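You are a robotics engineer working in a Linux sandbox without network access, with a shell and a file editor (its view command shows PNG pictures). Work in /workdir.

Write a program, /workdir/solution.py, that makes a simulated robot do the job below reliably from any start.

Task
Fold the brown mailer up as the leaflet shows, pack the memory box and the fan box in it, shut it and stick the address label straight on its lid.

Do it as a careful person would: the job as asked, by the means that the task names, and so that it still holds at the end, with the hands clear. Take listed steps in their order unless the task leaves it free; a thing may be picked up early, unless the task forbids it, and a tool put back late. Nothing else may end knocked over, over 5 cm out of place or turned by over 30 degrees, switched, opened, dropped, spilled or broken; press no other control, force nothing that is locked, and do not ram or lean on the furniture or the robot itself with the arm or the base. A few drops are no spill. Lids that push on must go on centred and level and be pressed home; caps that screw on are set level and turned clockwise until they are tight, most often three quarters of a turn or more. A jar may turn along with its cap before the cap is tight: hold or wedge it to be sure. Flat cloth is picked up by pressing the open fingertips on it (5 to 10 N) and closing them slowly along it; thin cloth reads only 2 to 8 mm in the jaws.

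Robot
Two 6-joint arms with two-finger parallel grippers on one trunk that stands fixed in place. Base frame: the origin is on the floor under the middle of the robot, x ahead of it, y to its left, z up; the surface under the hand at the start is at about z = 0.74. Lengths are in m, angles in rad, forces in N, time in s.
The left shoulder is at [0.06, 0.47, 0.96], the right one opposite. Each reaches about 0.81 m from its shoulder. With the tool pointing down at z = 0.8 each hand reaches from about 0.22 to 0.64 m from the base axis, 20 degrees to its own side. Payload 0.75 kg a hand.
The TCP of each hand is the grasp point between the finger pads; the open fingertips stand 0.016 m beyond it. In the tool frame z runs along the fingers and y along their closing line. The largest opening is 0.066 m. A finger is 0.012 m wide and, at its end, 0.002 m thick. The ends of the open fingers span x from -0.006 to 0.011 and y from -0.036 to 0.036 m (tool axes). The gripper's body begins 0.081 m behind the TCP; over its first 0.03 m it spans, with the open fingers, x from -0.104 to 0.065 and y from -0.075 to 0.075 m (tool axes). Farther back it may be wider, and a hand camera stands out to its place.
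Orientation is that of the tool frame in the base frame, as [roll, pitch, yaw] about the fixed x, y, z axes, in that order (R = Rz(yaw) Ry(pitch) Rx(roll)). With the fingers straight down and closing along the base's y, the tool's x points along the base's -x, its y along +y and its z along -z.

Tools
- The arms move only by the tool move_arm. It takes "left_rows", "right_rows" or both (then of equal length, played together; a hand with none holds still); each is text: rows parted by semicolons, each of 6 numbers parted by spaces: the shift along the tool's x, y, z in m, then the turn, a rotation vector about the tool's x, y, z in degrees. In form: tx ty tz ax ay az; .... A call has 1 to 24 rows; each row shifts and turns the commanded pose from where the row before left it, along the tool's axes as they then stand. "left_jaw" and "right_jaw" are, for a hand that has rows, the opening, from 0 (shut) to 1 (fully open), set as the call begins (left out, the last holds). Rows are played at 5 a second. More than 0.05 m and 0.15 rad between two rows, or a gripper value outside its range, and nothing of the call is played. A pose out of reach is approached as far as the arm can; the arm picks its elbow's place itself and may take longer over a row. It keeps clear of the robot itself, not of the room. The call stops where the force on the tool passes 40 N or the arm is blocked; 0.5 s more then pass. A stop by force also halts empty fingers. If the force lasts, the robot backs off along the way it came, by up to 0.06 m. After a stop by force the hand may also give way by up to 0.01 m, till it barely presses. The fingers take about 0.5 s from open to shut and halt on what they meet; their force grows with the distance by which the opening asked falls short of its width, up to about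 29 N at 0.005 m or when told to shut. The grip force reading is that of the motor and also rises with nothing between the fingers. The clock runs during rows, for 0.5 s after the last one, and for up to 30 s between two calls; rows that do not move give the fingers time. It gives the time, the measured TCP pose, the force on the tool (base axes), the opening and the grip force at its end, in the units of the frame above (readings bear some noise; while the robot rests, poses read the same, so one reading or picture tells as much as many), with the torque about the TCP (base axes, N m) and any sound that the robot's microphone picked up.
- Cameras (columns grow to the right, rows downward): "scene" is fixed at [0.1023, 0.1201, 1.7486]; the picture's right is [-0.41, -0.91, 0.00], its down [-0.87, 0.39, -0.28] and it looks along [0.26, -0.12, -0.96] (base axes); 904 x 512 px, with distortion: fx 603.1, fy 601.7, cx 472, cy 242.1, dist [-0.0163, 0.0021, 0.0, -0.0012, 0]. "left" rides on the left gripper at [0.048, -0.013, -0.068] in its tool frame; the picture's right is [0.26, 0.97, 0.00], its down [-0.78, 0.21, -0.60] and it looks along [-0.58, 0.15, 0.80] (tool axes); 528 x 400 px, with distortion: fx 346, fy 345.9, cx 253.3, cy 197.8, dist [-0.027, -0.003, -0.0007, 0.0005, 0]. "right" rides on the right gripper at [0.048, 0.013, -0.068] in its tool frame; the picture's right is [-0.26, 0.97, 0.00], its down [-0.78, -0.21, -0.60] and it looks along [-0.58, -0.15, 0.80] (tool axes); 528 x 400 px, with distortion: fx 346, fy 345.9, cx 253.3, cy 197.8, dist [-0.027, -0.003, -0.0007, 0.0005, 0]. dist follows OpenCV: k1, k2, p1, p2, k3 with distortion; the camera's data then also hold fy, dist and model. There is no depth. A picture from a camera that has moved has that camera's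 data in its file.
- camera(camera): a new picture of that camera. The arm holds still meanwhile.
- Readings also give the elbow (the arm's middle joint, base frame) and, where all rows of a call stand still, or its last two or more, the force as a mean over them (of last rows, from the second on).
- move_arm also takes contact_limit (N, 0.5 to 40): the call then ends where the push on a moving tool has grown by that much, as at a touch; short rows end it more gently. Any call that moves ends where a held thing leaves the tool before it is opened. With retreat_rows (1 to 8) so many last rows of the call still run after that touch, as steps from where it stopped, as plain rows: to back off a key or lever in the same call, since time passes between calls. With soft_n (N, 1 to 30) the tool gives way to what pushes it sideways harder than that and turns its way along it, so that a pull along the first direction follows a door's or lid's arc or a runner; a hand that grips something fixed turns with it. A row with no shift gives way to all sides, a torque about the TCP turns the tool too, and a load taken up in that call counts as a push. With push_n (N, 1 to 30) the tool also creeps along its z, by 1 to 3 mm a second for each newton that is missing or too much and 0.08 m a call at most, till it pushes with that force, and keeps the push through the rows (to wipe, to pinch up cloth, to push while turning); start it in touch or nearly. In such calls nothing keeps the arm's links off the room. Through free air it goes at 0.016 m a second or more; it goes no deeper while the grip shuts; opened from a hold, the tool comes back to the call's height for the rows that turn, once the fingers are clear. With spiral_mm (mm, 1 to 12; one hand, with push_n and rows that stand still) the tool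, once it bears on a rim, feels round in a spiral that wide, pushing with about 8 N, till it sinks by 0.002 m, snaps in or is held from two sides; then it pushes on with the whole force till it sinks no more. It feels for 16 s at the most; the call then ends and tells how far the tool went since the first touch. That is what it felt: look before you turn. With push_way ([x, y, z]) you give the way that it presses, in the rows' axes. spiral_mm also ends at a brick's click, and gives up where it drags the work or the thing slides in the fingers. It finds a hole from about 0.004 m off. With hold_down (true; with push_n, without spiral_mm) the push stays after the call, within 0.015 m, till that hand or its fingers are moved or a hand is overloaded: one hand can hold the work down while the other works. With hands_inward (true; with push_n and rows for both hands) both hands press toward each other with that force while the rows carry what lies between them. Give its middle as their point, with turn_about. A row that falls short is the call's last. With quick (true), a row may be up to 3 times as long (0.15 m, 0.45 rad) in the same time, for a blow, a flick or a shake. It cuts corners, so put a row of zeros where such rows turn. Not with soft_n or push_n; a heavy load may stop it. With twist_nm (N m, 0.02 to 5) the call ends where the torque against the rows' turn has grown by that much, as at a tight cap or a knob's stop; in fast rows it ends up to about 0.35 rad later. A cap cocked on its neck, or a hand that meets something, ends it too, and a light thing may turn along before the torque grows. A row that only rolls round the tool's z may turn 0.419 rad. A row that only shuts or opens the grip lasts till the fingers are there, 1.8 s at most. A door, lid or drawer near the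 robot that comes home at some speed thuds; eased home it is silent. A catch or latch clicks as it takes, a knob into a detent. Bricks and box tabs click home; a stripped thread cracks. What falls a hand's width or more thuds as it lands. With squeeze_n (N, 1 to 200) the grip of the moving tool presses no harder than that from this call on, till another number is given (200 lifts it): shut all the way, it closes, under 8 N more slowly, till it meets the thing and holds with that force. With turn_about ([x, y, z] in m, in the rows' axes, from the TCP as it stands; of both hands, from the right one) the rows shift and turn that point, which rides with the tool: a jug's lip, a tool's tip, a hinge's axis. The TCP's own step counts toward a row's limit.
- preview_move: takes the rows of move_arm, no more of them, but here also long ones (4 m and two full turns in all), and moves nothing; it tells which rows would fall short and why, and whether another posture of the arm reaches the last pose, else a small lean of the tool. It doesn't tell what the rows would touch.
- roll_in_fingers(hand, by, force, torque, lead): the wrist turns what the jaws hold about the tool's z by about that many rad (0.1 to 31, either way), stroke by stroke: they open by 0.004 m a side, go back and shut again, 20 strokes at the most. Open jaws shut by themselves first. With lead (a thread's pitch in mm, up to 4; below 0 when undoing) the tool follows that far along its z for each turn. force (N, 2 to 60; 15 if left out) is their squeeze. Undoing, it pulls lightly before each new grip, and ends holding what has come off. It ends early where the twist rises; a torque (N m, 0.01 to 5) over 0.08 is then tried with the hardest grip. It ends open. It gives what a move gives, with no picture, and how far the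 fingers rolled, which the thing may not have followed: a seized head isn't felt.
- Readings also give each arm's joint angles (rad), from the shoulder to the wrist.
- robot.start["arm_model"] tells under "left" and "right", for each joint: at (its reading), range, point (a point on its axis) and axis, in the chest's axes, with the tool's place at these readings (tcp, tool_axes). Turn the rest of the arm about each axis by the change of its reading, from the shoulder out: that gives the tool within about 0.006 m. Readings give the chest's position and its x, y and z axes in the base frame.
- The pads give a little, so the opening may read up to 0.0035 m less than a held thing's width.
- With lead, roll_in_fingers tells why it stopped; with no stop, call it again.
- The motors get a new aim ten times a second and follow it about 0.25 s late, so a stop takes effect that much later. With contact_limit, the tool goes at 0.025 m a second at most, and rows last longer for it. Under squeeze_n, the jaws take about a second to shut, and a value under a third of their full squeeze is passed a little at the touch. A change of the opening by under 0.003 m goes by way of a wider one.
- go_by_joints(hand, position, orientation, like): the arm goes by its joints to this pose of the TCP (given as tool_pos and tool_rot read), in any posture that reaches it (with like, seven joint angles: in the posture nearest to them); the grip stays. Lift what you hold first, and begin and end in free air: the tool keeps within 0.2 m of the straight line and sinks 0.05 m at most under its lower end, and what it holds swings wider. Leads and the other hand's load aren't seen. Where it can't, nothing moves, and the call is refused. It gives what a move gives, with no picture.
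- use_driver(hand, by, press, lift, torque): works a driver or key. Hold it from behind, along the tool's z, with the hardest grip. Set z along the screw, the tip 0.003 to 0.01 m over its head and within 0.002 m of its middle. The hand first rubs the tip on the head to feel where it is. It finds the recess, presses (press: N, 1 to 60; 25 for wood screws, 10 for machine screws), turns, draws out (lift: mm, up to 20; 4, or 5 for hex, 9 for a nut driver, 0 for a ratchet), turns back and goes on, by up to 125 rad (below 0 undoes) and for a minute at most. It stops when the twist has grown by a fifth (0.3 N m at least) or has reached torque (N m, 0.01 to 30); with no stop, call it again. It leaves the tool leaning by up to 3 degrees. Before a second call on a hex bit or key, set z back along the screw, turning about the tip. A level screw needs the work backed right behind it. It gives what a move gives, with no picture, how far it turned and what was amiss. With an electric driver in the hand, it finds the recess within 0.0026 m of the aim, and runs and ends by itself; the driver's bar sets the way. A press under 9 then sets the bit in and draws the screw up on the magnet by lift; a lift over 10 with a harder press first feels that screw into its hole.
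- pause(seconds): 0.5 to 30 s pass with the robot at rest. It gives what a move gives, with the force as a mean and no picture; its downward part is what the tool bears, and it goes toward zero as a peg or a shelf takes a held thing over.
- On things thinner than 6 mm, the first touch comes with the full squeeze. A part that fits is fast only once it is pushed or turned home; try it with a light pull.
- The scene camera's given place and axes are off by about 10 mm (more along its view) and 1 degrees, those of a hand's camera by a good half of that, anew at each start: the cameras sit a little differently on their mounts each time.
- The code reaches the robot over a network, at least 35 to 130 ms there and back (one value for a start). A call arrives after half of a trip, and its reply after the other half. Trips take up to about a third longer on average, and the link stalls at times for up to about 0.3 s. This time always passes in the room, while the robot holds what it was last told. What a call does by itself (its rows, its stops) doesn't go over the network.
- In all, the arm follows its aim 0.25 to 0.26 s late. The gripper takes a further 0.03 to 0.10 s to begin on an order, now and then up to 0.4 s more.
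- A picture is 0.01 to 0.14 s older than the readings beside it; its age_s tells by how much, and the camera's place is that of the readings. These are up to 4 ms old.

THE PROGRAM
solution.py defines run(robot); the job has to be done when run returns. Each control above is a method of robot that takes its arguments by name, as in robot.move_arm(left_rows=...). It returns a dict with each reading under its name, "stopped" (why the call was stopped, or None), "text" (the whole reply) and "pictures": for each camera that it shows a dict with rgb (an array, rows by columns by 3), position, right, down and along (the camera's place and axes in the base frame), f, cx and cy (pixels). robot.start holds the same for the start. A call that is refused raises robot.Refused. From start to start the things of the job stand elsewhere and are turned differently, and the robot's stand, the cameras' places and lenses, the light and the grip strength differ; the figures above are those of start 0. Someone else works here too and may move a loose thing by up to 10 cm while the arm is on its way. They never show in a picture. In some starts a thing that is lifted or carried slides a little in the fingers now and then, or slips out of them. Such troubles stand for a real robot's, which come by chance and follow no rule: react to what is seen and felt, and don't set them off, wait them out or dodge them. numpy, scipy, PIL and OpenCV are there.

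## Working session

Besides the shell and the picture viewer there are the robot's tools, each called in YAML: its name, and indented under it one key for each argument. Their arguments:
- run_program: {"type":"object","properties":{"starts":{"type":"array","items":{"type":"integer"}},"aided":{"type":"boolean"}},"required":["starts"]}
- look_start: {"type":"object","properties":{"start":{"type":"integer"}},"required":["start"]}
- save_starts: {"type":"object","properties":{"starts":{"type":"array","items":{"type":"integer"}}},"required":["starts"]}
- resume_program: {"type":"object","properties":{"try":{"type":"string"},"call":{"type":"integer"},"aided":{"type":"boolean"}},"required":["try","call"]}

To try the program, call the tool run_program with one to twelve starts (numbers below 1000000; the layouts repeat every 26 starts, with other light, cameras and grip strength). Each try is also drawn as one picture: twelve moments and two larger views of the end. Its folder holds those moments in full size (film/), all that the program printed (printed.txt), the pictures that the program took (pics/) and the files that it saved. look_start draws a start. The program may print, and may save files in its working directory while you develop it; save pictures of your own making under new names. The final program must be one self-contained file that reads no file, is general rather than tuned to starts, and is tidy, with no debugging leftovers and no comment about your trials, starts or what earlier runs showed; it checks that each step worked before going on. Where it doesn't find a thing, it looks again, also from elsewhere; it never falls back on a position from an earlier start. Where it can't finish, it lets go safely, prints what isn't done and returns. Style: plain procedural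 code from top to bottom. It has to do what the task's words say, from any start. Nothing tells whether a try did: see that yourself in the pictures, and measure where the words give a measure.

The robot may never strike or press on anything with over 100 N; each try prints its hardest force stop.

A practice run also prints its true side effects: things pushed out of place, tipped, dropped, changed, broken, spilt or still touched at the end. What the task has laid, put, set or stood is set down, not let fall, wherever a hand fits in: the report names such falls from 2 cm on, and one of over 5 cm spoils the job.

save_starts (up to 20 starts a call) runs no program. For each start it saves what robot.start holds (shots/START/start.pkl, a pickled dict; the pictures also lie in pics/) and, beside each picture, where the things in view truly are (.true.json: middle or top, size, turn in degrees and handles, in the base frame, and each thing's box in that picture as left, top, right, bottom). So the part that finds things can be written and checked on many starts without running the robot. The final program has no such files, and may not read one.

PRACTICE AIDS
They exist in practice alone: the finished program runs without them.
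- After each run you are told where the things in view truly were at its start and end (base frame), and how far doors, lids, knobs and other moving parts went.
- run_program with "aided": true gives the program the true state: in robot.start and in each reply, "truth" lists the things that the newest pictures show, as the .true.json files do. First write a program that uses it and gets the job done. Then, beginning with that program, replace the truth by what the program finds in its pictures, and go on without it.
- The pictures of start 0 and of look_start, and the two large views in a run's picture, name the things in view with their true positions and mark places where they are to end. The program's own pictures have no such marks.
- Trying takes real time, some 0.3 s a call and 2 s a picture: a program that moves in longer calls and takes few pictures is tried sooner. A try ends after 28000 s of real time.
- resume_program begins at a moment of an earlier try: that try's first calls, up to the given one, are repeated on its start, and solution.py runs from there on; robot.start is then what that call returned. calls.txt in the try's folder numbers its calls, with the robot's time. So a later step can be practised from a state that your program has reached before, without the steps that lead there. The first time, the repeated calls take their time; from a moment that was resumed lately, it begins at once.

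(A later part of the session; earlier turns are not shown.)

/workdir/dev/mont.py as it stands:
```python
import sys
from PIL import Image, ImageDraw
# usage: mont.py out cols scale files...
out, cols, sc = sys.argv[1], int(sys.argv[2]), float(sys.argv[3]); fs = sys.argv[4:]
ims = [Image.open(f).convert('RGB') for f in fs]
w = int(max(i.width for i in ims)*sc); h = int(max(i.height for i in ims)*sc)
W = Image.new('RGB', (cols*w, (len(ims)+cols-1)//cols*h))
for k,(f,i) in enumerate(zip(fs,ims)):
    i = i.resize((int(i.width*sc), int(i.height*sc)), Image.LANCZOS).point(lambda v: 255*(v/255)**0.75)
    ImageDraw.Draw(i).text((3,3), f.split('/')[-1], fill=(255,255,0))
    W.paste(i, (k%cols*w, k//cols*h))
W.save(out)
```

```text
truly, at the start (base frame, m): brown mailer middle [0.364, 0.23, 0.741], turned -73.0 degrees; memory box middle [0.393, -0.115, 0.748], turned 10.0 degrees; brown mailer inside top [0.367, 0.231, 0.743], turned -73.0 degrees; fan box middle [0.329, -0.204, 0.751], turned 174.0 degrees; address label middle [0.404, -0.319, 0.815], turned -91.0 degrees; label feeder middle [0.43, -0.319, 0.777], turned -91.0 degrees; mailer leaflet middle [0.612, -0.185, 0.873], turned -90.0 degrees; brown mailer right outer wall middle [0.401, 0.107, 0.741], turned to -0.0 degrees (shut 90.0, open 0.0); brown mailer front wall middle [0.277, 0.203, 0.741], turned to 0.0 degrees (shut 90.0, open 0.0); brown mailer back wall middle [0.45, 0.256, 0.741], turned to -0.0 degrees (shut 90.0, open 0.0); brown mailer right front ear middle [0.312, 0.094, 0.741], turned to -0.0 degrees (shut 90.0, open 0.0); brown mailer right back ear middle [0.482, 0.145, 0.741], turned to 0.0 degrees (shut 90.0, open 0.0); brown mailer right wall top middle [0.411, 0.072, 0.741], turned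 to 0.0 degrees (shut 90.0, open 0.0); brown mailer right inner wall middle [0.422, 0.037, 0.741], turned to 0.0 degrees (shut 90.0, open 0.0); brown mailer left outer wall middle [0.327, 0.352, 0.741], turned to -0.0 degrees (shut 90.0, open 0.0); brown mailer left front ear middle [0.245, 0.314, 0.741], turned to -0.0 degrees (shut 90.0, open 0.0)
truly, at the end (base frame, m): address label middle [0.38, 0.151, 0.809], turned -74.0 degrees; label feeder middle [0.43, -0.319, 0.777], turned -91.0 degrees; brown mailer left wall top middle [0.352, 0.258, 0.809], turned to 91.7 degrees (shut 90.0, open 0.0); brown mailer left outer wall middle [0.351, 0.262, 0.776], turned to 89.6 degrees (shut 90.0, open 0.0); brown mailer left inner wall middle [0.353, 0.255, 0.776], turned to 87.7 degrees (shut 90.0, open 0.0); brown mailer left lid wing middle [0.36, 0.25, 0.782], turned to 94.2 degrees (shut 90.0, open 0.0); brown mailer left front ear middle [0.319, 0.249, 0.776], turned to 89.5 degrees (shut 90.0, open 0.0); mailer leaflet middle [0.612, -0.185, 0.873], turned -90.0 degrees; brown mailer lid middle [0.38, 0.173, 0.807], turned to 94.6 degrees (shut 90.0, open 0.0); brown mailer back wall middle [0.432, 0.187, 0.776], turned to 87.8 degrees (shut 90.0, open 0.0); brown mailer tuck flap middle [0.326, 0.157, 0.774], turned to 84.6 degrees (shut 90.0, open 0.0); brown mailer front wall middle [0.319, 0.155, 0.775], turned to 85.1 degrees (shut 90.0, open 0.0)
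truly, parts that move: brown mailer right outer wall turns from 90 (shut) to 0 (open) degrees: -0 at the start, -0.9 to 90.4 on the way, 89.6 at the end; brown mailer front wall turns from 90 (shut) to 0 (open) degrees: 0 at the start, 0 to 146 on the way, 85.1 at the end; brown mailer back wall turns from 90 (shut) to 0 (open) degrees: -0 at the start, -0.1 to 146 on the way, 87.8 at the end; brown mailer right front ear turns from 90 (shut) to 0 (open) degrees: -0 at the start, -21.8 to 153.2 on the way, 89.5 at the end; brown mailer right back ear turns from 90 (shut) to 0 (open) degrees: 0 at the start, -22.6 to 143.4 on the way, 89.5 at the end; brown mailer right wall top turns from 90 (shut) to 0 (open) degrees: 0 at the start, -0.5 to 96.8 on the way, 94.3 at the end; brown mailer right inner wall turns from 90 (shut) to 0 (open) degrees: 0 at the start, 0 to 111.1 on the way, 85.1 at the end; brown mailer left outer wall turns from 90 (shut) to 0 (open) degrees: -0 at the start, -0.3 to 90.4 on the way, 89.6 at the end
Trying again: the memory box is not where it was

start 275: the program ran to its end; ended at 1591 s after 816 calls; force stops 0; side effects: none; picture: runs/091_start275/film.png
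truly, at the start (base frame, m): brown mailer middle [0.359, 0.376, 0.741], turned -85.0 degrees; memory box middle [0.349, 0.031, 0.748], turned 137.0 degrees; brown mailer inside top [0.363, 0.376, 0.743], turned -85.0 degrees; fan box middle [0.313, -0.13, 0.751], turned -176.0 degrees; address label middle [0.345, -0.279, 0.815], turned -94.0 degrees; brown mailer back wall middle [0.449, 0.383, 0.741], turned to -0.0 degrees (shut 90.0, open 0.0); brown mailer right back ear middle [0.458, 0.269, 0.741], turned to 0.0 degrees (shut 90.0, open 0.0); brown mailer right outer wall middle [0.37, 0.249, 0.741], turned to -0.0 degrees (shut 90.0, open 0.0); brown mailer lid middle [0.538, 0.391, 0.741], turned to -0.0 degrees (shut 90.0, open 0.0); brown mailer right inner wall middle [0.376, 0.175, 0.741], turned to 0.0 degrees (shut 90.0, open 0.0); brown mailer right lid wing middle [0.547, 0.284, 0.741], turned to 0.0 degrees (shut 90.0, open 0.0); brown mailer right wall top middle [0.373, 0.212, 0.741], turned to 0.0 degrees (shut 90.0, open 0.0); brown mailer left back ear middle [0.438, 0.498, 0.741], turned to 0.0 degrees (shut 90.0, open 0.0); brown mailer front wall middle [0.269, 0.368, 0.741], turned to 0.0 degrees (shut 90.0, open 0.0); brown mailer right front ear middle [0.28, 0.254, 0.741], turned to -0.0 degrees (shut 90.0, open 0.0); brown mailer left outer wall middle [0.348, 0.503, 0.741], turned to -0.0 degrees (shut 90.0, open 0.0)
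truly, at the end (base frame, m): address label middle [0.398, 0.146, 0.809], turned -69.0 degrees; label feeder middle [0.37, -0.28, 0.777], turned -94.0 degrees; brown mailer left wall top middle [0.361, 0.249, 0.809], turned to 92.1 degrees (shut 90.0, open 0.0); brown mailer left outer wall middle [0.36, 0.252, 0.776], turned to 89.6 degrees (shut 90.0, open 0.0); brown mailer left inner wall middle [0.363, 0.245, 0.776], turned to 87.3 degrees (shut 90.0, open 0.0); brown mailer left lid wing middle [0.368, 0.241, 0.782], turned to 94.4 degrees (shut 90.0, open 0.0); mailer leaflet middle [0.57, -0.139, 0.873], turned -97.0 degrees; brown mailer lid middle [0.395, 0.166, 0.807], turned to 93.2 degrees (shut 90.0, open 0.0); brown mailer back wall middle [0.446, 0.185, 0.776], turned to 89.2 degrees (shut 90.0, open 0.0); brown mailer tuck flap middle [0.344, 0.146, 0.774], turned to 86.1 degrees (shut 90.0, open 0.0); brown mailer front wall middle [0.338, 0.144, 0.775], turned to 85.2 degrees (shut 90.0, open 0.0)
truly, parts that move: brown mailer back wall turns from 90 (shut) to 0 (open) degrees: -0 at the start, -0.1 to 152.4 on the way, 89.2 at the end; brown mailer right back ear turns from 90 (shut) to 0 (open) degrees: 0 at the start, -43.4 to 143.7 on the way, 89.5 at the end; brown mailer right outer wall turns from 90 (shut) to 0 (open) degrees: -0 at the start, -1.4 to 90.4 on the way, 89.6 at the end; brown mailer lid turns from 90 (shut) to 0 (open) degrees: -0 at the start, -6.9 to 93.4 on the way, 93.2 at the end; brown mailer right inner wall turns from 90 (shut) to 0 (open) degrees: 0 at the start, 0 to 109.8 on the way, 84.7 at the end; brown mailer right lid wing turns from 90 (shut) to 0 (open) degrees: 0 at the start, -0.3 to 163.1 on the way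, 89.1 at the end; brown mailer right wall top turns from 90 (shut) to 0 (open) degrees: 0 at the start, -0.5 to 99.2 on the way, 94.6 at the end; brown mailer left back ear turns from 90 (shut) to 0 (open) degrees: 0 at the start, -45.4 to 144.6 on the way, 89.5 at the end

start 276: the program ran to its end; ended at 1682 s after 841 calls; force stops 0; side effects: none; picture: runs/091_start276/film.png
truly, at the start (base frame, m): brown mailer middle [0.455, 0.312, 0.741], turned -78.0 degrees; memory box middle [0.524, -0.037, 0.748], turned 112.0 degrees; brown mailer inside top [0.459, 0.312, 0.743], turned -78.0 degrees; fan box middle [0.369, 0.006, 0.751], turned 124.0 degrees; address label middle [0.476, -0.197, 0.815], turned -104.0 degrees; brown mailer front wall middle [0.366, 0.292, 0.741], turned to 0.0 degrees (shut 90.0, open 0.0); brown mailer left front ear middle [0.343, 0.405, 0.741], turned to -0.0 degrees (shut 90.0, open 0.0); brown mailer left outer wall middle [0.427, 0.436, 0.741], turned to -0.0 degrees (shut 90.0, open 0.0); brown mailer left wall top middle [0.419, 0.473, 0.741], turned to 0.0 degrees (shut 90.0, open 0.0); brown mailer left inner wall middle [0.412, 0.508, 0.741], turned to 0.0 degrees (shut 90.0, open 0.0); brown mailer back wall middle [0.543, 0.331, 0.741], turned to -0.0 degrees (shut 90.0, open 0.0); brown mailer right front ear middle [0.392, 0.18, 0.741], turned to -0.0 degrees (shut 90.0, open 0.0); brown mailer left back ear middle [0.517, 0.443, 0.741], turned to 0.0 degrees (shut 90.0, open 0.0); brown mailer right outer wall middle [0.482, 0.187, 0.741], turned to -0.0 degrees (shut 90.0, open 0.0); label feeder middle [0.501, -0.204, 0.777], turned -104.0 degrees; brown mailer right wall top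 middle [0.49, 0.15, 0.741], turned to 0.0 degrees (shut 90.0, open 0.0)
truly, at the end (base frame, m): brown mailer middle [0.382, 0.169, 0.741], turned -72.0 degrees; address label middle [0.391, 0.148, 0.809], turned -72.0 degrees; label feeder middle [0.501, -0.204, 0.777], turned -104.0 degrees; brown mailer left wall top middle [0.354, 0.254, 0.809], turned to 91.8 degrees (shut 90.0, open 0.0); brown mailer left outer wall middle [0.353, 0.257, 0.776], turned to 89.6 degrees (shut 90.0, open 0.0); brown mailer left inner wall middle [0.355, 0.251, 0.776], turned to 87.6 degrees (shut 90.0, open 0.0); brown mailer left front ear middle [0.322, 0.244, 0.776], turned to 89.5 degrees (shut 90.0, open 0.0); brown mailer lid middle [0.383, 0.169, 0.807], turned to 91.7 degrees (shut 90.0, open 0.0); brown mailer back wall middle [0.435, 0.186, 0.776], turned to 90.5 degrees (shut 90.0, open 0.0); brown mailer tuck flap middle [0.331, 0.152, 0.775], turned to 87.8 degrees (shut 90.0, open 0.0); brown mailer front wall middle [0.326, 0.15, 0.775], turned to 85.2 degrees (shut 90.0, open 0.0)
truly, parts that move: brown mailer front wall turns from 90 (shut) to 0 (open) degrees: 0 at the start, 0 to 144.5 on the way, 85.2 at the end; brown mailer left front ear turns from 90 (shut) to 0 (open) degrees: -0 at the start, -17.8 to 139.4 on the way, 89.5 at the end; brown mailer left outer wall turns from 90 (shut) to 0 (open) degrees: -0 at the start, -0.4 to 90.4 on the way, 89.6 at the end; brown mailer left wall top turns from 90 (shut) to 0 (open) degrees: 0 at the start, -0.7 to 95.5 on the way, 91.8 at the end; brown mailer left inner wall turns from 90 (shut) to 0 (open) degrees: 0 at the start, 0 to 110.2 on the way, 87.6 at the end; brown mailer back wall turns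 from 90 (shut) to 0 (open) degrees: -0 at the start, -0.1 to 150.9 on the way, 90.5 at the end; brown mailer right front ear turns from 90 (shut) to 0 (open) degrees: -0 at the start, -17.8 to 149.6 on the way, 89.5 at the end; brown mailer left back ear turns from 90 (shut) to 0 (open) degrees: 0 at the start, -39.4 to 145.9 on the way, 89.5 at the end

start 277: the program ran to its end; ended at 1621 s after 832 calls; force stops 0; side effects: none; picture: runs/091_start277/film.png
truly, at the start (base frame, m): brown mailer middle [0.418, 0.257, 0.741], turned -78.0 degrees; memory box middle [0.375, -0.024, 0.748], turned -9.0 degrees; brown mailer inside top [0.422, 0.257, 0.743], turned -78.0 degrees; fan box middle [0.352, -0.138, 0.751], turned 154.0 degrees; address label middle [0.38, -0.269, 0.815], turned -83.0 degrees; label feeder middle [0.405, -0.266, 0.777], turned -83.0 degrees; brown mailer front wall middle [0.33, 0.238, 0.741], turned to 0.0 degrees (shut 90.0, open 0.0); brown mailer right inner wall middle [0.459, 0.059, 0.741], turned to 0.0 degrees (shut 90.0, open 0.0); mailer leaflet middle [0.617, -0.139, 0.873], turned -96.0 degrees; brown mailer right front ear middle [0.354, 0.126, 0.741], turned to -0.0 degrees (shut 90.0, open 0.0); brown mailer right wall top middle [0.452, 0.095, 0.741], turned to 0.0 degrees (shut 90.0, open 0.0); brown mailer left front ear middle [0.308, 0.351, 0.741], turned to -0.0 degrees (shut 90.0, open 0.0); brown mailer right outer wall middle [0.444, 0.132, 0.741], turned to -0.0 degrees (shut 90.0, open 0.0); brown mailer left outer wall middle [0.392, 0.381, 0.741], turned to -0.0 degrees (shut 90.0, open 0.0); brown mailer back wall middle [0.507, 0.275, 0.741], turned to -0.0 degrees (shut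 90.0, open 0.0); brown mailer left wall top middle [0.385, 0.418, 0.741], turned to 0.0 degrees (shut 90.0, open 0.0)
truly, at the end (base frame, m): brown mailer middle [0.38, 0.157, 0.741], turned -77.0 degrees; address label middle [0.388, 0.139, 0.809], turned -77.0 degrees; label feeder middle [0.405, -0.266, 0.777], turned -83.0 degrees; brown mailer left wall top middle [0.359, 0.245, 0.809], turned to 92.5 degrees (shut 90.0, open 0.0); brown mailer left outer wall middle [0.359, 0.248, 0.776], turned to 89.6 degrees (shut 90.0, open 0.0); brown mailer left inner wall middle [0.36, 0.241, 0.776], turned to 86.9 degrees (shut 90.0, open 0.0); brown mailer left front ear middle [0.326, 0.237, 0.776], turned to 89.5 degrees (shut 90.0, open 0.0); brown mailer left lid wing middle [0.365, 0.235, 0.782], turned to 96.3 degrees (shut 90.0, open 0.0); brown mailer lid middle [0.382, 0.158, 0.807], turned to 92.4 degrees (shut 90.0, open 0.0); mailer leaflet middle [0.617, -0.139, 0.873], turned -96.0 degrees; brown mailer back wall middle [0.435, 0.17, 0.776], turned to 90.0 degrees (shut 90.0, open 0.0); brown mailer tuck flap middle [0.328, 0.145, 0.774], turned to 87.0 degrees (shut 90.0, open 0.0); brown mailer front wall middle [0.322, 0.144, 0.775], turned to 85.2 degrees (shut 90.0, open 0.0)
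truly, parts that move: brown mailer front wall turns from 90 (shut) to 0 (open) degrees: 0 at the start, 0 to 145.7 on the way, 85.2 at the end; brown mailer right inner wall turns from 90 (shut) to 0 (open) degrees: 0 at the start, 0 to 111 on the way, 84.8 at the end; brown mailer right front ear turns from 90 (shut) to 0 (open) degrees: -0 at the start, -20.9 to 153.8 on the way, 89.5 at the end; brown mailer right wall top turns from 90 (shut) to 0 (open) degrees: 0 at the start, -0.5 to 97.8 on the way, 94.6 at the end; brown mailer left front ear turns from 90 (shut) to 0 (open) degrees: -0 at the start, -20.9 to 142.5 on the way, 89.5 at the end; brown mailer right outer wall turns from 90 (shut) to 0 (open) degrees: -0 at the start, -2.2 to 90.4 on the way, 89.6 at the end; brown mailer left outer wall turns from 90 (shut) to 0 (open) degrees: -0 at the start, -0.3 to 90.4 on the way, 89.6 at the end; brown mailer back wall turns from 90 (shut) to 0 (open) degrees: -0 at the start, -0.1 to 149.5 on the way, 90 at the end
Trying again: the memory box is not where it was

start 278: the program ran to its end; ended at 1563 s after 828 calls; force stops 0; side effects: none; picture: runs/091_start278/film.png
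truly, at the start (base frame, m): brown mailer middle [0.399, 0.343, 0.741], turned -84.0 degrees; memory box middle [0.37, 0.027, 0.748], turned -4.0 degrees; brown mailer inside top [0.403, 0.343, 0.743], turned -84.0 degrees; fan box middle [0.372, -0.126, 0.751], turned 169.0 degrees; address label middle [0.315, -0.264, 0.815], turned -89.0 degrees; brown mailer right front ear middle [0.322, 0.219, 0.741], turned to -0.0 degrees (shut 90.0, open 0.0); mailer leaflet middle [0.566, -0.133, 0.873], turned -91.0 degrees; brown mailer front wall middle [0.31, 0.334, 0.741], turned to 0.0 degrees (shut 90.0, open 0.0); brown mailer right outer wall middle [0.412, 0.216, 0.741], turned to -0.0 degrees (shut 90.0, open 0.0); label feeder middle [0.341, -0.264, 0.777], turned -89.0 degrees; brown mailer right wall top middle [0.416, 0.179, 0.741], turned to 0.0 degrees (shut 90.0, open 0.0); brown mailer right inner wall middle [0.42, 0.142, 0.741], turned to 0.0 degrees (shut 90.0, open 0.0); brown mailer right back ear middle [0.5, 0.237, 0.741], turned to 0.0 degrees (shut 90.0, open 0.0); brown mailer back wall middle [0.49, 0.352, 0.741], turned to -0.0 degrees (shut 90.0, open 0.0); brown mailer left front ear middle [0.299, 0.448, 0.741], turned to -0.0 degrees (shut 90.0, open 0.0); brown mailer left outer wall middle [0.387, 0.47, 0.741], turned to -0.0 degrees (shut 90.0, open 0.0)
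truly, at the end (base frame, m): address label middle [0.391, 0.148, 0.809], turned -74.0 degrees; label feeder middle [0.341, -0.264, 0.777], turned -89.0 degrees; brown mailer left wall top middle [0.364, 0.254, 0.809], turned to 92.5 degrees (shut 90.0, open 0.0); brown mailer left outer wall middle [0.364, 0.257, 0.776], turned to 89.6 degrees (shut 90.0, open 0.0); brown mailer left inner wall middle [0.366, 0.251, 0.776], turned to 86.9 degrees (shut 90.0, open 0.0); brown mailer left lid wing middle [0.369, 0.245, 0.782], turned to 93.7 degrees (shut 90.0, open 0.0); mailer leaflet middle [0.566, -0.133, 0.873], turned -91.0 degrees; brown mailer lid middle [0.39, 0.168, 0.807], turned to 91.4 degrees (shut 90.0, open 0.0); brown mailer back wall middle [0.443, 0.183, 0.776], turned to 91.0 degrees (shut 90.0, open 0.0); brown mailer front wall middle [0.332, 0.151, 0.775], turned to 85.1 degrees (shut 90.0, open 0.0)
truly, parts that move: brown mailer right front ear turns from 90 (shut) to 0 (open) degrees: -0 at the start, -19.3 to 143.9 on the way, 89.5 at the end; brown mailer front wall turns from 90 (shut) to 0 (open) degrees: 0 at the start, 0 to 145.1 on the way, 85.1 at the end; brown mailer right outer wall turns from 90 (shut) to 0 (open) degrees: -0 at the start, -0.7 to 90.4 on the way, 89.6 at the end; brown mailer right wall top turns from 90 (shut) to 0 (open) degrees: 0 at the start, -0.5 to 96.9 on the way, 93.8 at the end; brown mailer right inner wall turns from 90 (shut) to 0 (open) degrees: 0 at the start, 0 to 111.1 on the way, 85.5 at the end; brown mailer right back ear turns from 90 (shut) to 0 (open) degrees: 0 at the start, -13 to 145 on the way, 89.5 at the end; brown mailer back wall turns from 90 (shut) to 0 (open) degrees: -0 at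 the start, -0.1 to 147.6 on the way, 91 at the end; brown mailer left front ear turns from 90 (shut) to 0 (open) degrees: -0 at the start, -19.3 to 141.5 on the way, 89.5 at the end

start 279: the program ran to its end; ended at 1505 s after 777 calls; force stops 0; side effects: none; picture: runs/091_start279/film.png
truly, at the start (base frame, m): brown mailer middle [0.434, 0.33, 0.741], turned -93.0 degrees; memory box middle [0.386, 0.031, 0.748], turned 16.0 degrees; brown mailer inside top [0.438, 0.329, 0.743], turned -93.0 degrees; fan box middle [0.453, -0.097, 0.751], turned 169.0 degrees; address label middle [0.394, -0.218, 0.815], turned -86.0 degrees; label feeder middle [0.42, -0.216, 0.777], turned -86.0 degrees; brown mailer front wall middle [0.344, 0.334, 0.741], turned to 0.0 degrees (shut 90.0, open 0.0); brown mailer left front ear middle [0.351, 0.449, 0.741], turned to -0.0 degrees (shut 90.0, open 0.0); brown mailer left outer wall middle [0.44, 0.457, 0.741], turned to -0.0 degrees (shut 90.0, open 0.0); mailer leaflet middle [0.636, -0.063, 0.873], turned -89.0 degrees; brown mailer left wall top middle [0.442, 0.494, 0.741], turned to 0.0 degrees (shut 90.0, open 0.0); brown mailer right front ear middle [0.34, 0.219, 0.741], turned to -0.0 degrees (shut 90.0, open 0.0); brown mailer right inner wall middle [0.425, 0.128, 0.741], turned to 0.0 degrees (shut 90.0, open 0.0); brown mailer back wall middle [0.525, 0.325, 0.741], turned to -0.0 degrees (shut 90.0, open 0.0); brown mailer right outer wall middle [0.429, 0.202, 0.741], turned to -0.0 degrees (shut 90.0, open 0.0); brown mailer left back ear middle [0.529, 0.441, 0.741], turned to 0.0 degrees (shut 90.0, open 0.0)
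truly, at the end (base frame, m): brown mailer middle [0.372, 0.165, 0.741], turned -74.0 degrees; address label middle [0.376, 0.145, 0.809], turned -74.0 degrees; label feeder middle [0.42, -0.216, 0.777], turned -86.0 degrees; brown mailer left wall top middle [0.347, 0.252, 0.809], turned to 92.7 degrees (shut 90.0, open 0.0); brown mailer left outer wall middle [0.347, 0.255, 0.776], turned to 89.6 degrees (shut 90.0, open 0.0); brown mailer left back ear middle [0.379, 0.261, 0.775], turned to 89.5 degrees (shut 90.0, open 0.0); brown mailer left inner wall middle [0.349, 0.248, 0.776], turned to 86.7 degrees (shut 90.0, open 0.0); brown mailer left lid wing middle [0.356, 0.243, 0.782], turned to 95.9 degrees (shut 90.0, open 0.0); brown mailer lid middle [0.376, 0.166, 0.807], turned to 94.8 degrees (shut 90.0, open 0.0); brown mailer back wall middle [0.428, 0.181, 0.776], turned to 87.6 degrees (shut 90.0, open 0.0); brown mailer tuck flap middle [0.322, 0.151, 0.774], turned to 84.4 degrees (shut 90.0, open 0.0); brown mailer front wall middle [0.315, 0.149, 0.775], turned to 85.5 degrees (shut 90.0, open 0.0)
truly, parts that move: brown mailer front wall turns from 90 (shut) to 0 (open) degrees: 0 at the start, 0 to 147.5 on the way, 85.5 at the end; brown mailer left front ear turns from 90 (shut) to 0 (open) degrees: -0 at the start, -26.1 to 141.6 on the way, 89.5 at the end; brown mailer left outer wall turns from 90 (shut) to 0 (open) degrees: -0 at the start, -0.6 to 90.4 on the way, 89.6 at the end; brown mailer left wall top turns from 90 (shut) to 0 (open) degrees: 0 at the start, -0.9 to 98.1 on the way, 92.7 at the end; brown mailer right front ear turns from 90 (shut) to 0 (open) degrees: -0 at the start, -26.1 to 151.4 on the way, 89.5 at the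 end; brown mailer right inner wall turns from 90 (shut) to 0 (open) degrees: 0 at the start, 0 to 110.7 on the way, 84.7 at the end; brown mailer back wall turns from 90 (shut) to 0 (open) degrees: -0 at the start, -0.1 to 152.3 on the way, 87.6 at the end; brown mailer right outer wall turns from 90 (shut) to 0 (open) degrees: -0 at the start, -1.4 to 90.4 on the way, 89.6 at the end
```

```bash
cd /workdir && cmp solution.py final_c.py && echo same && python3 dev/mont.py /tmp/ends.png 4 0.7 $(for s in $(seq 268 279); do ls runs/091_start$s/pics/*_left.png | sort -t/ -k4 -n | tail -1; done) && python3 dev/mont.py /tmp/packed.png 4 0.7 $(for s in $(seq 268 279); do ls runs/091_start$s/pics/*_left.png | sort -t/ -k4 -n | tail -15 | head -1; done); ls runs/091_start271 runs/091_start271/pics | head -120
```

```text
same
runs/091_start271:
calls.txt
film
film.png
pics
printed.txt
solution.py

runs/091_start271/pics:
000_left.json
000_left.png
000_right.json
000_right.png
000_scene.json
000_scene.png
007_left.json
007_left.png
011_left.json
011_left.png
015_left.json
015_left.png
019_left.json
019_left.png
024_left.json
024_left.png
028_left.json
028_left.png
033_left.json
033_left.png
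037_left.json
037_left.png
041_left.json
041_left.png
044_left.json
044_left.png
048_left.json
048_left.png
056_right.json
056_right.png
060_right.json
060_right.png
063_right.json
063_right.png
067_right.json
067_right.png
075_right.json
075_right.png
081_right.json
081_right.png
084_right.json
084_right.png
088_right.json
088_right.png
091_right.json
091_right.png
095_right.json
095_right.png
098_right.json
098_right.png
102_right.json
102_right.png
105_right.json
105_right.png
110_left.json
110_left.png
115_left.json
115_left.png
143_left.json
143_left.png
148_left.json
148_left.png
173_left.json
173_left.png
176_left.json
176_left.png
191_left.json
191_left.png
197_left.json
197_left.png
222_left.json
222_left.png
226_left.json
226_left.png
247_left.json
247_left.png
250_left.json
250_left.png
266_left.json
266_left.png
271_left.json
271_left.png
280_left.json
280_left.png
283_left.json
283_left.png
297_left.json
297_left.png
300_left.json
300_left.png
319_left.json
319_left.png
322_left.json
322_left.png
342_left.json
342_left.png
346_left.json
346_left.png
358_left.json
358_left.png
362_left.json
362_left.png
389_left.json
389_left.png
392_left.json
392_left.png
407_left.json
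407_left.png
410_left.json
410_left.png
428_left.json
```

View /tmp/ends.png

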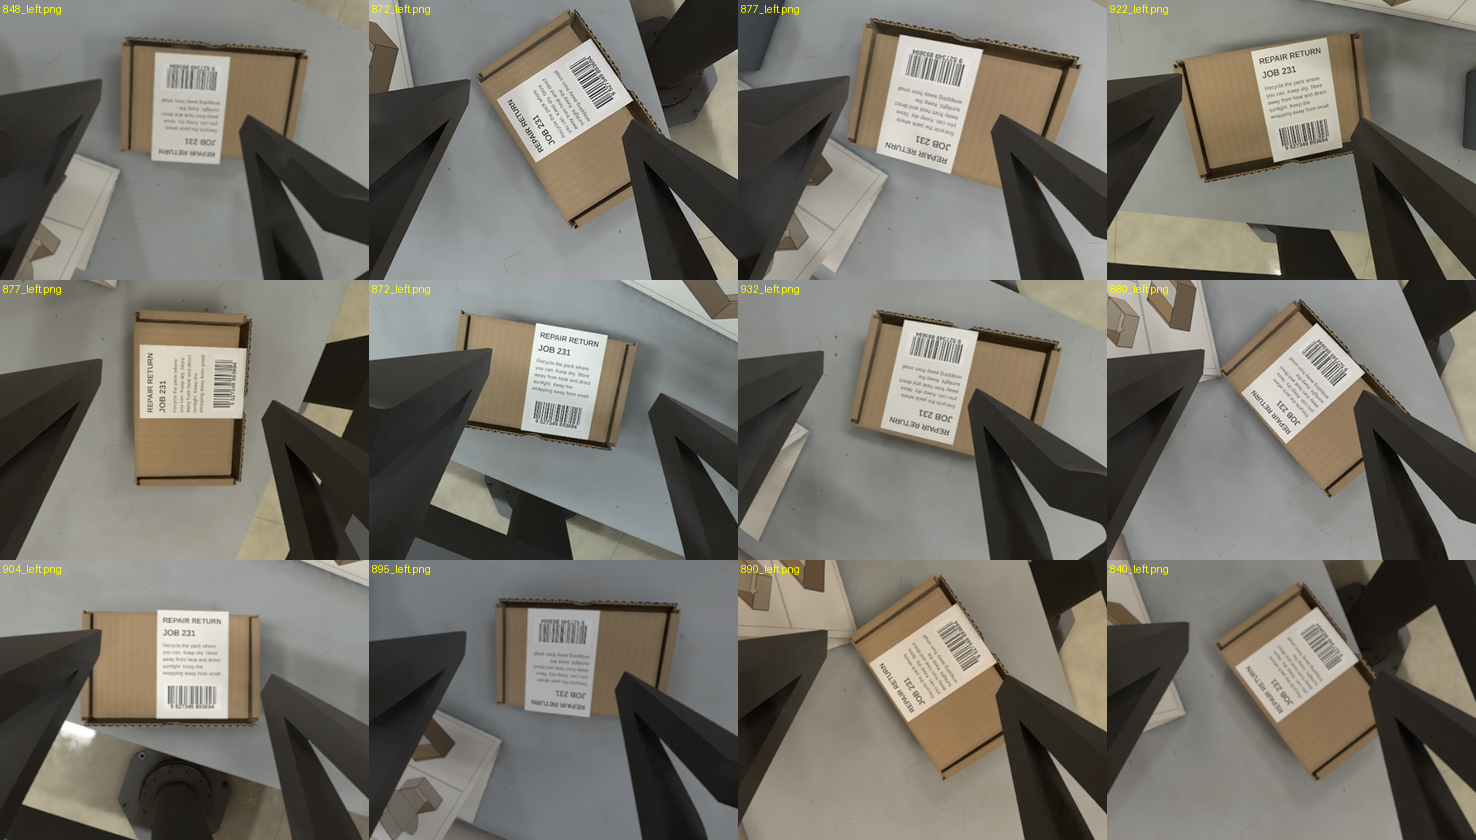

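View /tmp/packed.png

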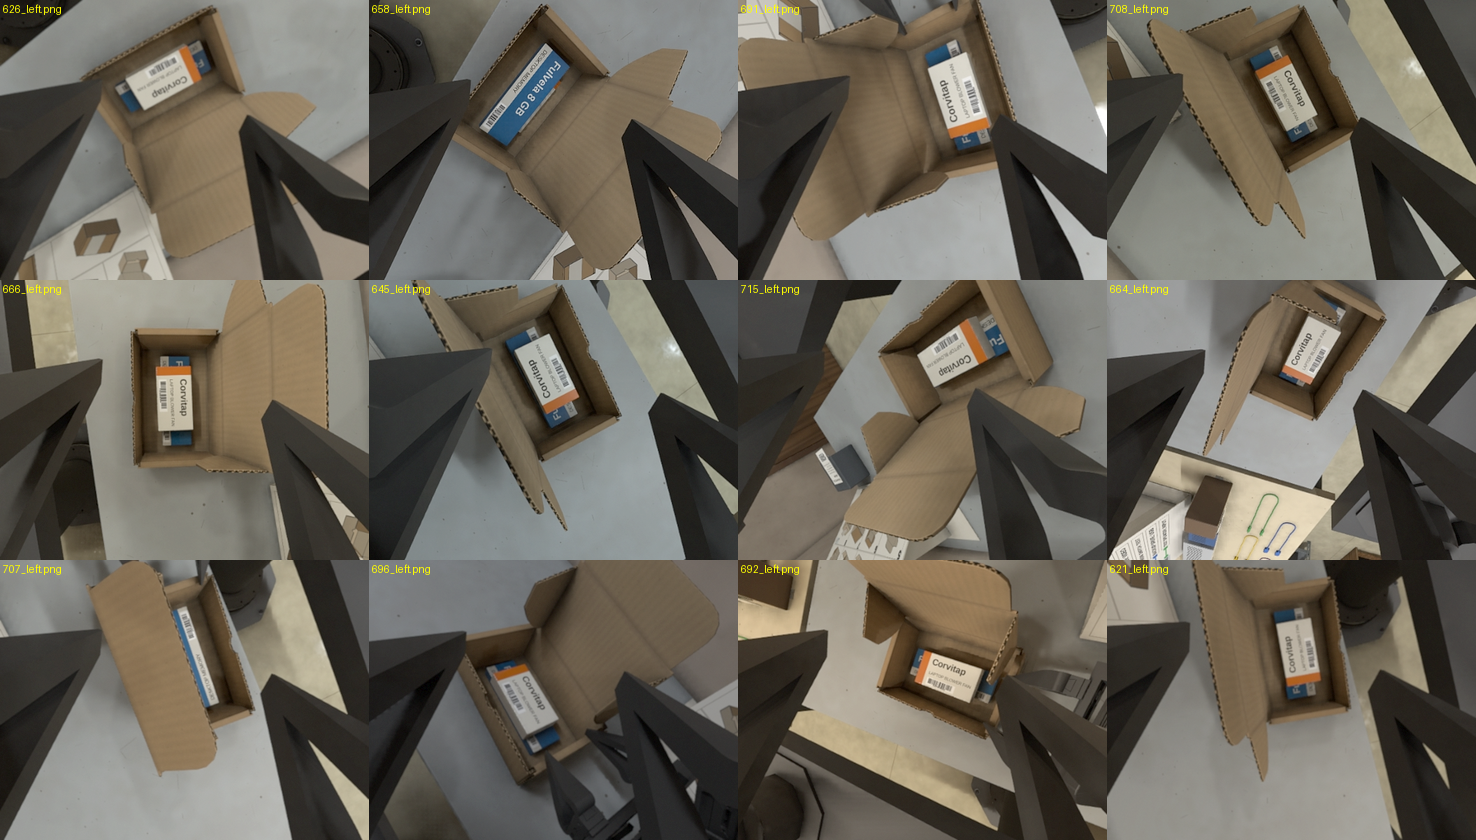

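```bash
cd /workdir && for s in 269 276 271; do echo $s; ls runs/091_start$s/pics/*.png | sort -t/ -k4 -n | awk -F/ '{print $4}' | awk -F_ '$1>=580' | tr '\n' ' '; echo; cat runs/091_start$s/printed.txt | tail -5; done; grep -n "def pack" -A60 solution.py | head -200
```

```text
269
582_left.png 586_right.png 589_right.png 611_left.png 614_left.png 627_left.png 639_left.png 642_left.png 645_left.png 654_left.png 658_left.png 686_left.png 691_left.png 703_left.png 706_left.png 718_left.png 721_left.png 744_left.png 747_left.png 756_left.png 759_left.png 769_right.png 792_left.png 866_left.png 869_left.png 872_left.png 
276
580_left.png 583_left.png 606_left.png 609_left.png 624_left.png 635_left.png 639_left.png 642_left.png 652_left.png 655_left.png 684_left.png 688_left.png 704_left.png 707_left.png 718_left.png 721_left.png 731_left.png 734_left.png 744_left.png 747_left.png 775_left.png 778_left.png 790_left.png 793_left.png 803_right.png 824_left.png 898_left.png 901_left.png 904_left.png 
271
585_left.png 598_left.png 601_left.png 604_left.png 616_left.png 619_left.png 622_left.png 626_right.png 630_right.png 633_right.png 637_left.png 640_left.png 644_left.png 648_right.png 651_right.png 654_right.png 657_right.png 660_right.png 663_right.png 666_right.png 671_left.png 674_left.png 677_left.png 689_left.png 692_left.png 695_left.png 705_left.png 708_left.png 736_left.png 739_left.png 752_left.png 755_left.png 767_left.png 770_left.png 792_left.png 795_left.png 805_left.png 809_left.png 819_right.png 843_left.png 916_left.png 919_left.png 922_left.png 
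1187:def packing_hold(name, pose):
1188-    """A hold that fits into the tray and keeps the left arm well off the upright lid, if there is one."""
1189-    return next((hold for _, hold in grasps(L, name, pose, HOLDS[:6], SLANTS[:1])
1190-                 if min(map(clearances(L, [posture(L, pose @ hold)]).get, ('lid', 'tuck'))) > 28), None)
1191-
1192-
1193-def confirm(hand, name, pose, within, likeness):
1194-    """Checks in the hand's own picture that a box is where it is thought to be."""
1195-    views, turns = [picture(hand)], np.arange(-6, 7, 2)
1196-    score, seen = match(views, name, pose, (30, 4), turns, 2)
1197-    return score > max(likeness, 0.7 * match(views, name, pose, 30, turns, 2)[0]) and apart(pose, seen) < within
1198-
1199-
1200-def in_hand(hand, name):
1201-    return abs(width(hand) - np.ptp(SHAPES[name][:, 1])) < 5
1202-
1203-
1204-def take_box(hand, name, slant, hold):
1205-    T = things[name] @ slant @ hold
1206-    travel(hand, behind(T, 45), 66)
1207-    if not confirm(hand, name, things[name], 15, 0.13):
1208-        raise Failed('the %s is not where it was' % name)
1209-    settle(hand, behind(T, 27), 1.5)
1210-    move(hand, behind(aim(hand), -27), step=7)
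1211-    if apply(inv(T), where(hand)[:3, 3])[2] < -7:
1212-        raise Failed('the fingers do not get round the ' + name)
1213-    settle(hand, T, 2)
1214-    grip(hand, 0)
1215-    if not in_hand(hand, name):
1216-        raise Failed('the %s is not in the hand' % name)
1217-    move(hand, above(T, 22), step=8)
1218-    arm[hand]['load'] = apply(inv(hold), SHAPES[name])
1219-
1220-
1221-def set_down(hand, name, hold, place):
1222-    arm[hand]['load'] = np.zeros((0, 3))
1223-    note(name, above(level(place), place[2, 3]))
1224-    settle(hand, above(place @ hold, 6))
1225-    move(hand, above(aim(hand), -6), step=3)
1226-    grip(hand, width(hand) + 8)
1227-    move(hand, behind(aim(hand), 45), step=12)
1228-
1229-
1230-def bring_box(hand, name, slant, hold, pose, exactly=False):
1231-    """Takes a box through the air to a pose. If it does not get there it is laid back, to be taken afresh."""
1232-    lying = things[name]
1233-    take_box(hand, name, slant, hold)
1234-    with suppress(Failed):
1235-        travel(hand, pose @ hold)
1236-        if in_hand(hand, name) and (not exactly or confirm(hand, name, where(hand) @ inv(hold), 13, 0.05)):
1237-            return
1238-    if in_hand(hand, name):
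1239-        travel(hand, above(lying @ slant @ hold, 30))
1240-        set_down(hand, name, hold, lying @ slant)
1241-        note(name, lying)
1242-    raise Failed('the %s slipped in the fingers' % name)
1243-
1244-
1245-def free(name, places, margin):
1246-    """Those of the places where a box lies on the table and keeps off all else."""
1247-    taken = [planes for key, planes in obstacles.items() if key != name]
--
1964:def pack():
1965-    bring_tray(PACKING)
1966-    order = sorted(BOXES, key=lambda name: packing_hold(name, things[name]) is None)
1967-    now['lower box'] = order[0]
1968-    for name in order:
1969-        while overhang(name) > 0:
1970-            if overhang(name) >= 30:
1971-                bring_tray(PACKING)
1972-            with attempt():
1973-                if overhang(name) < 30:
1974-                    straighten(name)
1975-                elif packing_hold(name, things[name]) is None:
1976-                    fetch(name)
1977-                    continue
1978-                elif locate(L, name) and (hold := packing_hold(name, things[name])) is not None:
1979-                    lower_in(name, hold)
1980-            look()
1981-            locate(L, name)
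1982-        del obstacles[name]
1983-
1984-
1985-# ---------------------------------------------------------------- shutting the lid
1986-
1987-def bend(name, holds, angle, seconds):
1988-    """Takes a flap of the upright lid between the pads, in the best of these ways, and turns it about its crease."""
1989-    def poses(hold, first, last):
1990-        return [mailer['pose'] @ T for T in folding(name, hold, {**creases, name: first}, {name: last})]
1991-
1992-    hold = max(holds, key=lambda hold: ease(L, poses(hold, 0, angle)[::3], 3, [name]))
1993-    path, rest = poses(hold, creases[name], angle), 0.64 * (angle - 10)
1994-    travel(L, behind(path[0], 55), 40, path)
1995-    move(L, path[0], step=12)
1996-    grip(L, 0)
1997-    move(L, *path)
1998-    wait(seconds)
1999-    move(L, *poses(hold, angle, rest))
2000-    grip(L, 16)
2001-    move(L, behind(aim(L), 55))
2002-    creases[name] = rest
2003-
2004-
2005-def crease_wing(side):
2006-    """One open finger pushes the wing round; then the jaws pinch it against the lid."""
2007-    def at(u, v):
2008-        toward = 90 + s * np.interp(u, (70, 125), (90, 120))
2009-        tilt = np.interp(u, (45, 125), (62, 40 if side == L else 70))
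2010-        return lid @ tool((s * u, v, 128), toward, tilt, toward) @ shift(0, s * 33, 0)
2011-
2012-    s, name = SIDE[side], side + ' wing'
2013-    lid = placed('lid') @ inv(panel({**FLAT, 'back': 90}, 'lid'))
2014-    path = [at(82 + 46 * cos(a) + 4 * sin(a), 56.5 - 46 * sin(a) + 6 * cos(a))
2015-            for a in np.linspace(min(creases[name], 90) - 20, 90, 11)] + [at(u, 14.5) for u in (70, 55, 37)]
2016-    travel(L, behind(path[0], 40), 66, path)
2017-    move(L, *path, step=12)
2018-    grip(L, 20)
2019-    wait(8)
2020-    move(L, at(50, 14.5), step=5)
2021-    grip(L, 66)
2022-    move(L, behind(aim(L), 85), step=10)
2023-    creases[name] = 95
2024-
```

```bash
cd /workdir && python3 dev/mont.py /tmp/p2.png 4 0.7 runs/091_start269/pics/{642,645,654,686}_left.png runs/091_start276/pics/{639,642,652,655}_left.png runs/091_start271/pics/{585,598,601,604,616,619,622,644,677,689,692,695}_left.png; sed -n 1890,1963p solution.py; cat runs/091_start271/printed.txt
```

```text
    """Stands the tray on its open side, so that the table folds that side's outer wall."""
    take_left_wall()
    carry(TIPPING)
    hold = inv(TIPPING) @ aim(L)
    path = [above(TIPPING @ crease('right outer', -angle) @ hold, 2 + angle / 8) for angle in np.linspace(0, 93, 17)]
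    move(L, *path)
    wait(7)
    move(L, *path[::-1], TIPPING @ hold)
    carry(right_out())
    leave_left_wall()
    creases['right outer'] = 42


def fold_right_side():
    while not latched(R):
        turn_right_side_out()
        with attempt('right outer', 'right inner', 'right wing'):
            if creases['right outer'] > 26:
                hold_down(ON_LEFT_WALL)
                roll_side(R)
            else:
                tip_over()
    press_home(R)


# ---------------------------------------------------------------- packing

LEAN = 9


def in_tray(name):
    """The boxes lie one on the other in the middle, where the wings and the tuck flap pass them."""
    return mailer['pose'] @ shift(-1, -4, 3 + (name != now['lower box']) * SHAPES[now['lower box']][:, 2].max())


def overhang(name):
    """How far a box reaches out of the room that is meant for it."""
    return (np.abs(apply(inv(in_tray(name)) @ things[name], SHAPES[name])[:, :2] - (0, 5)) - (73, 39)).max()


def fetch(name):
    """Brings a box to where the left hand can take it for packing, or at least nearer to that."""
    def nearer(place):
        return apart(place, MIDDLE) < apart(things[name], MIDDLE) - 50

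    for suits, hand in product((lambda place: packing_hold(name, place) is not None, nearer), (R, L)):
        if shift_box(hand, name, suits):
            return
    draw_out(name)


def lower_in(name, hold):
    """The hand comes down ahead of the folded wing and leans away from the upright lid."""
    end = turn(UP, 0 if hold[0, 0] > 0 else 180)
    place = above(in_tray(name), 4) @ turn((1, 0, 0), LEAN, (0, -24, 0))
    bring_box(L, name, SLANTS[0], hold, place @ shift(0, -12, 92 - place[2, 3]) @ end, exactly=True)
    move(L, place @ shift(0, 0, 70 - place[2, 3]) @ end @ hold, step=8)
    set_down(L, name, hold, place @ end)
    move(L, behind(aim(L), 35))
    note(name, in_tray(name) @ end)


def straighten(name):
    hold = turn((1, 0, 0), LEAN) @ tool((0, 0, 9), 0)
    T = min(things[name], things[name] @ turn(UP, 180), key=lambda pose: askew(pose, mailer['pose'])) @ hold
    travel(L, behind(T, 80), np.ptp(SHAPES[name][:, 1]) + 11)
    move(L, T, step=10)
    grip(L, 0)
    settle(L, above(in_tray(name) @ inv(T @ inv(hold)) @ where(L), 4))
    grip(L, width(L) + 8)
    move(L, behind(aim(L), 80), step=15)
    note(name, in_tray(name) @ hold @ inv(T) @ things[name])
```

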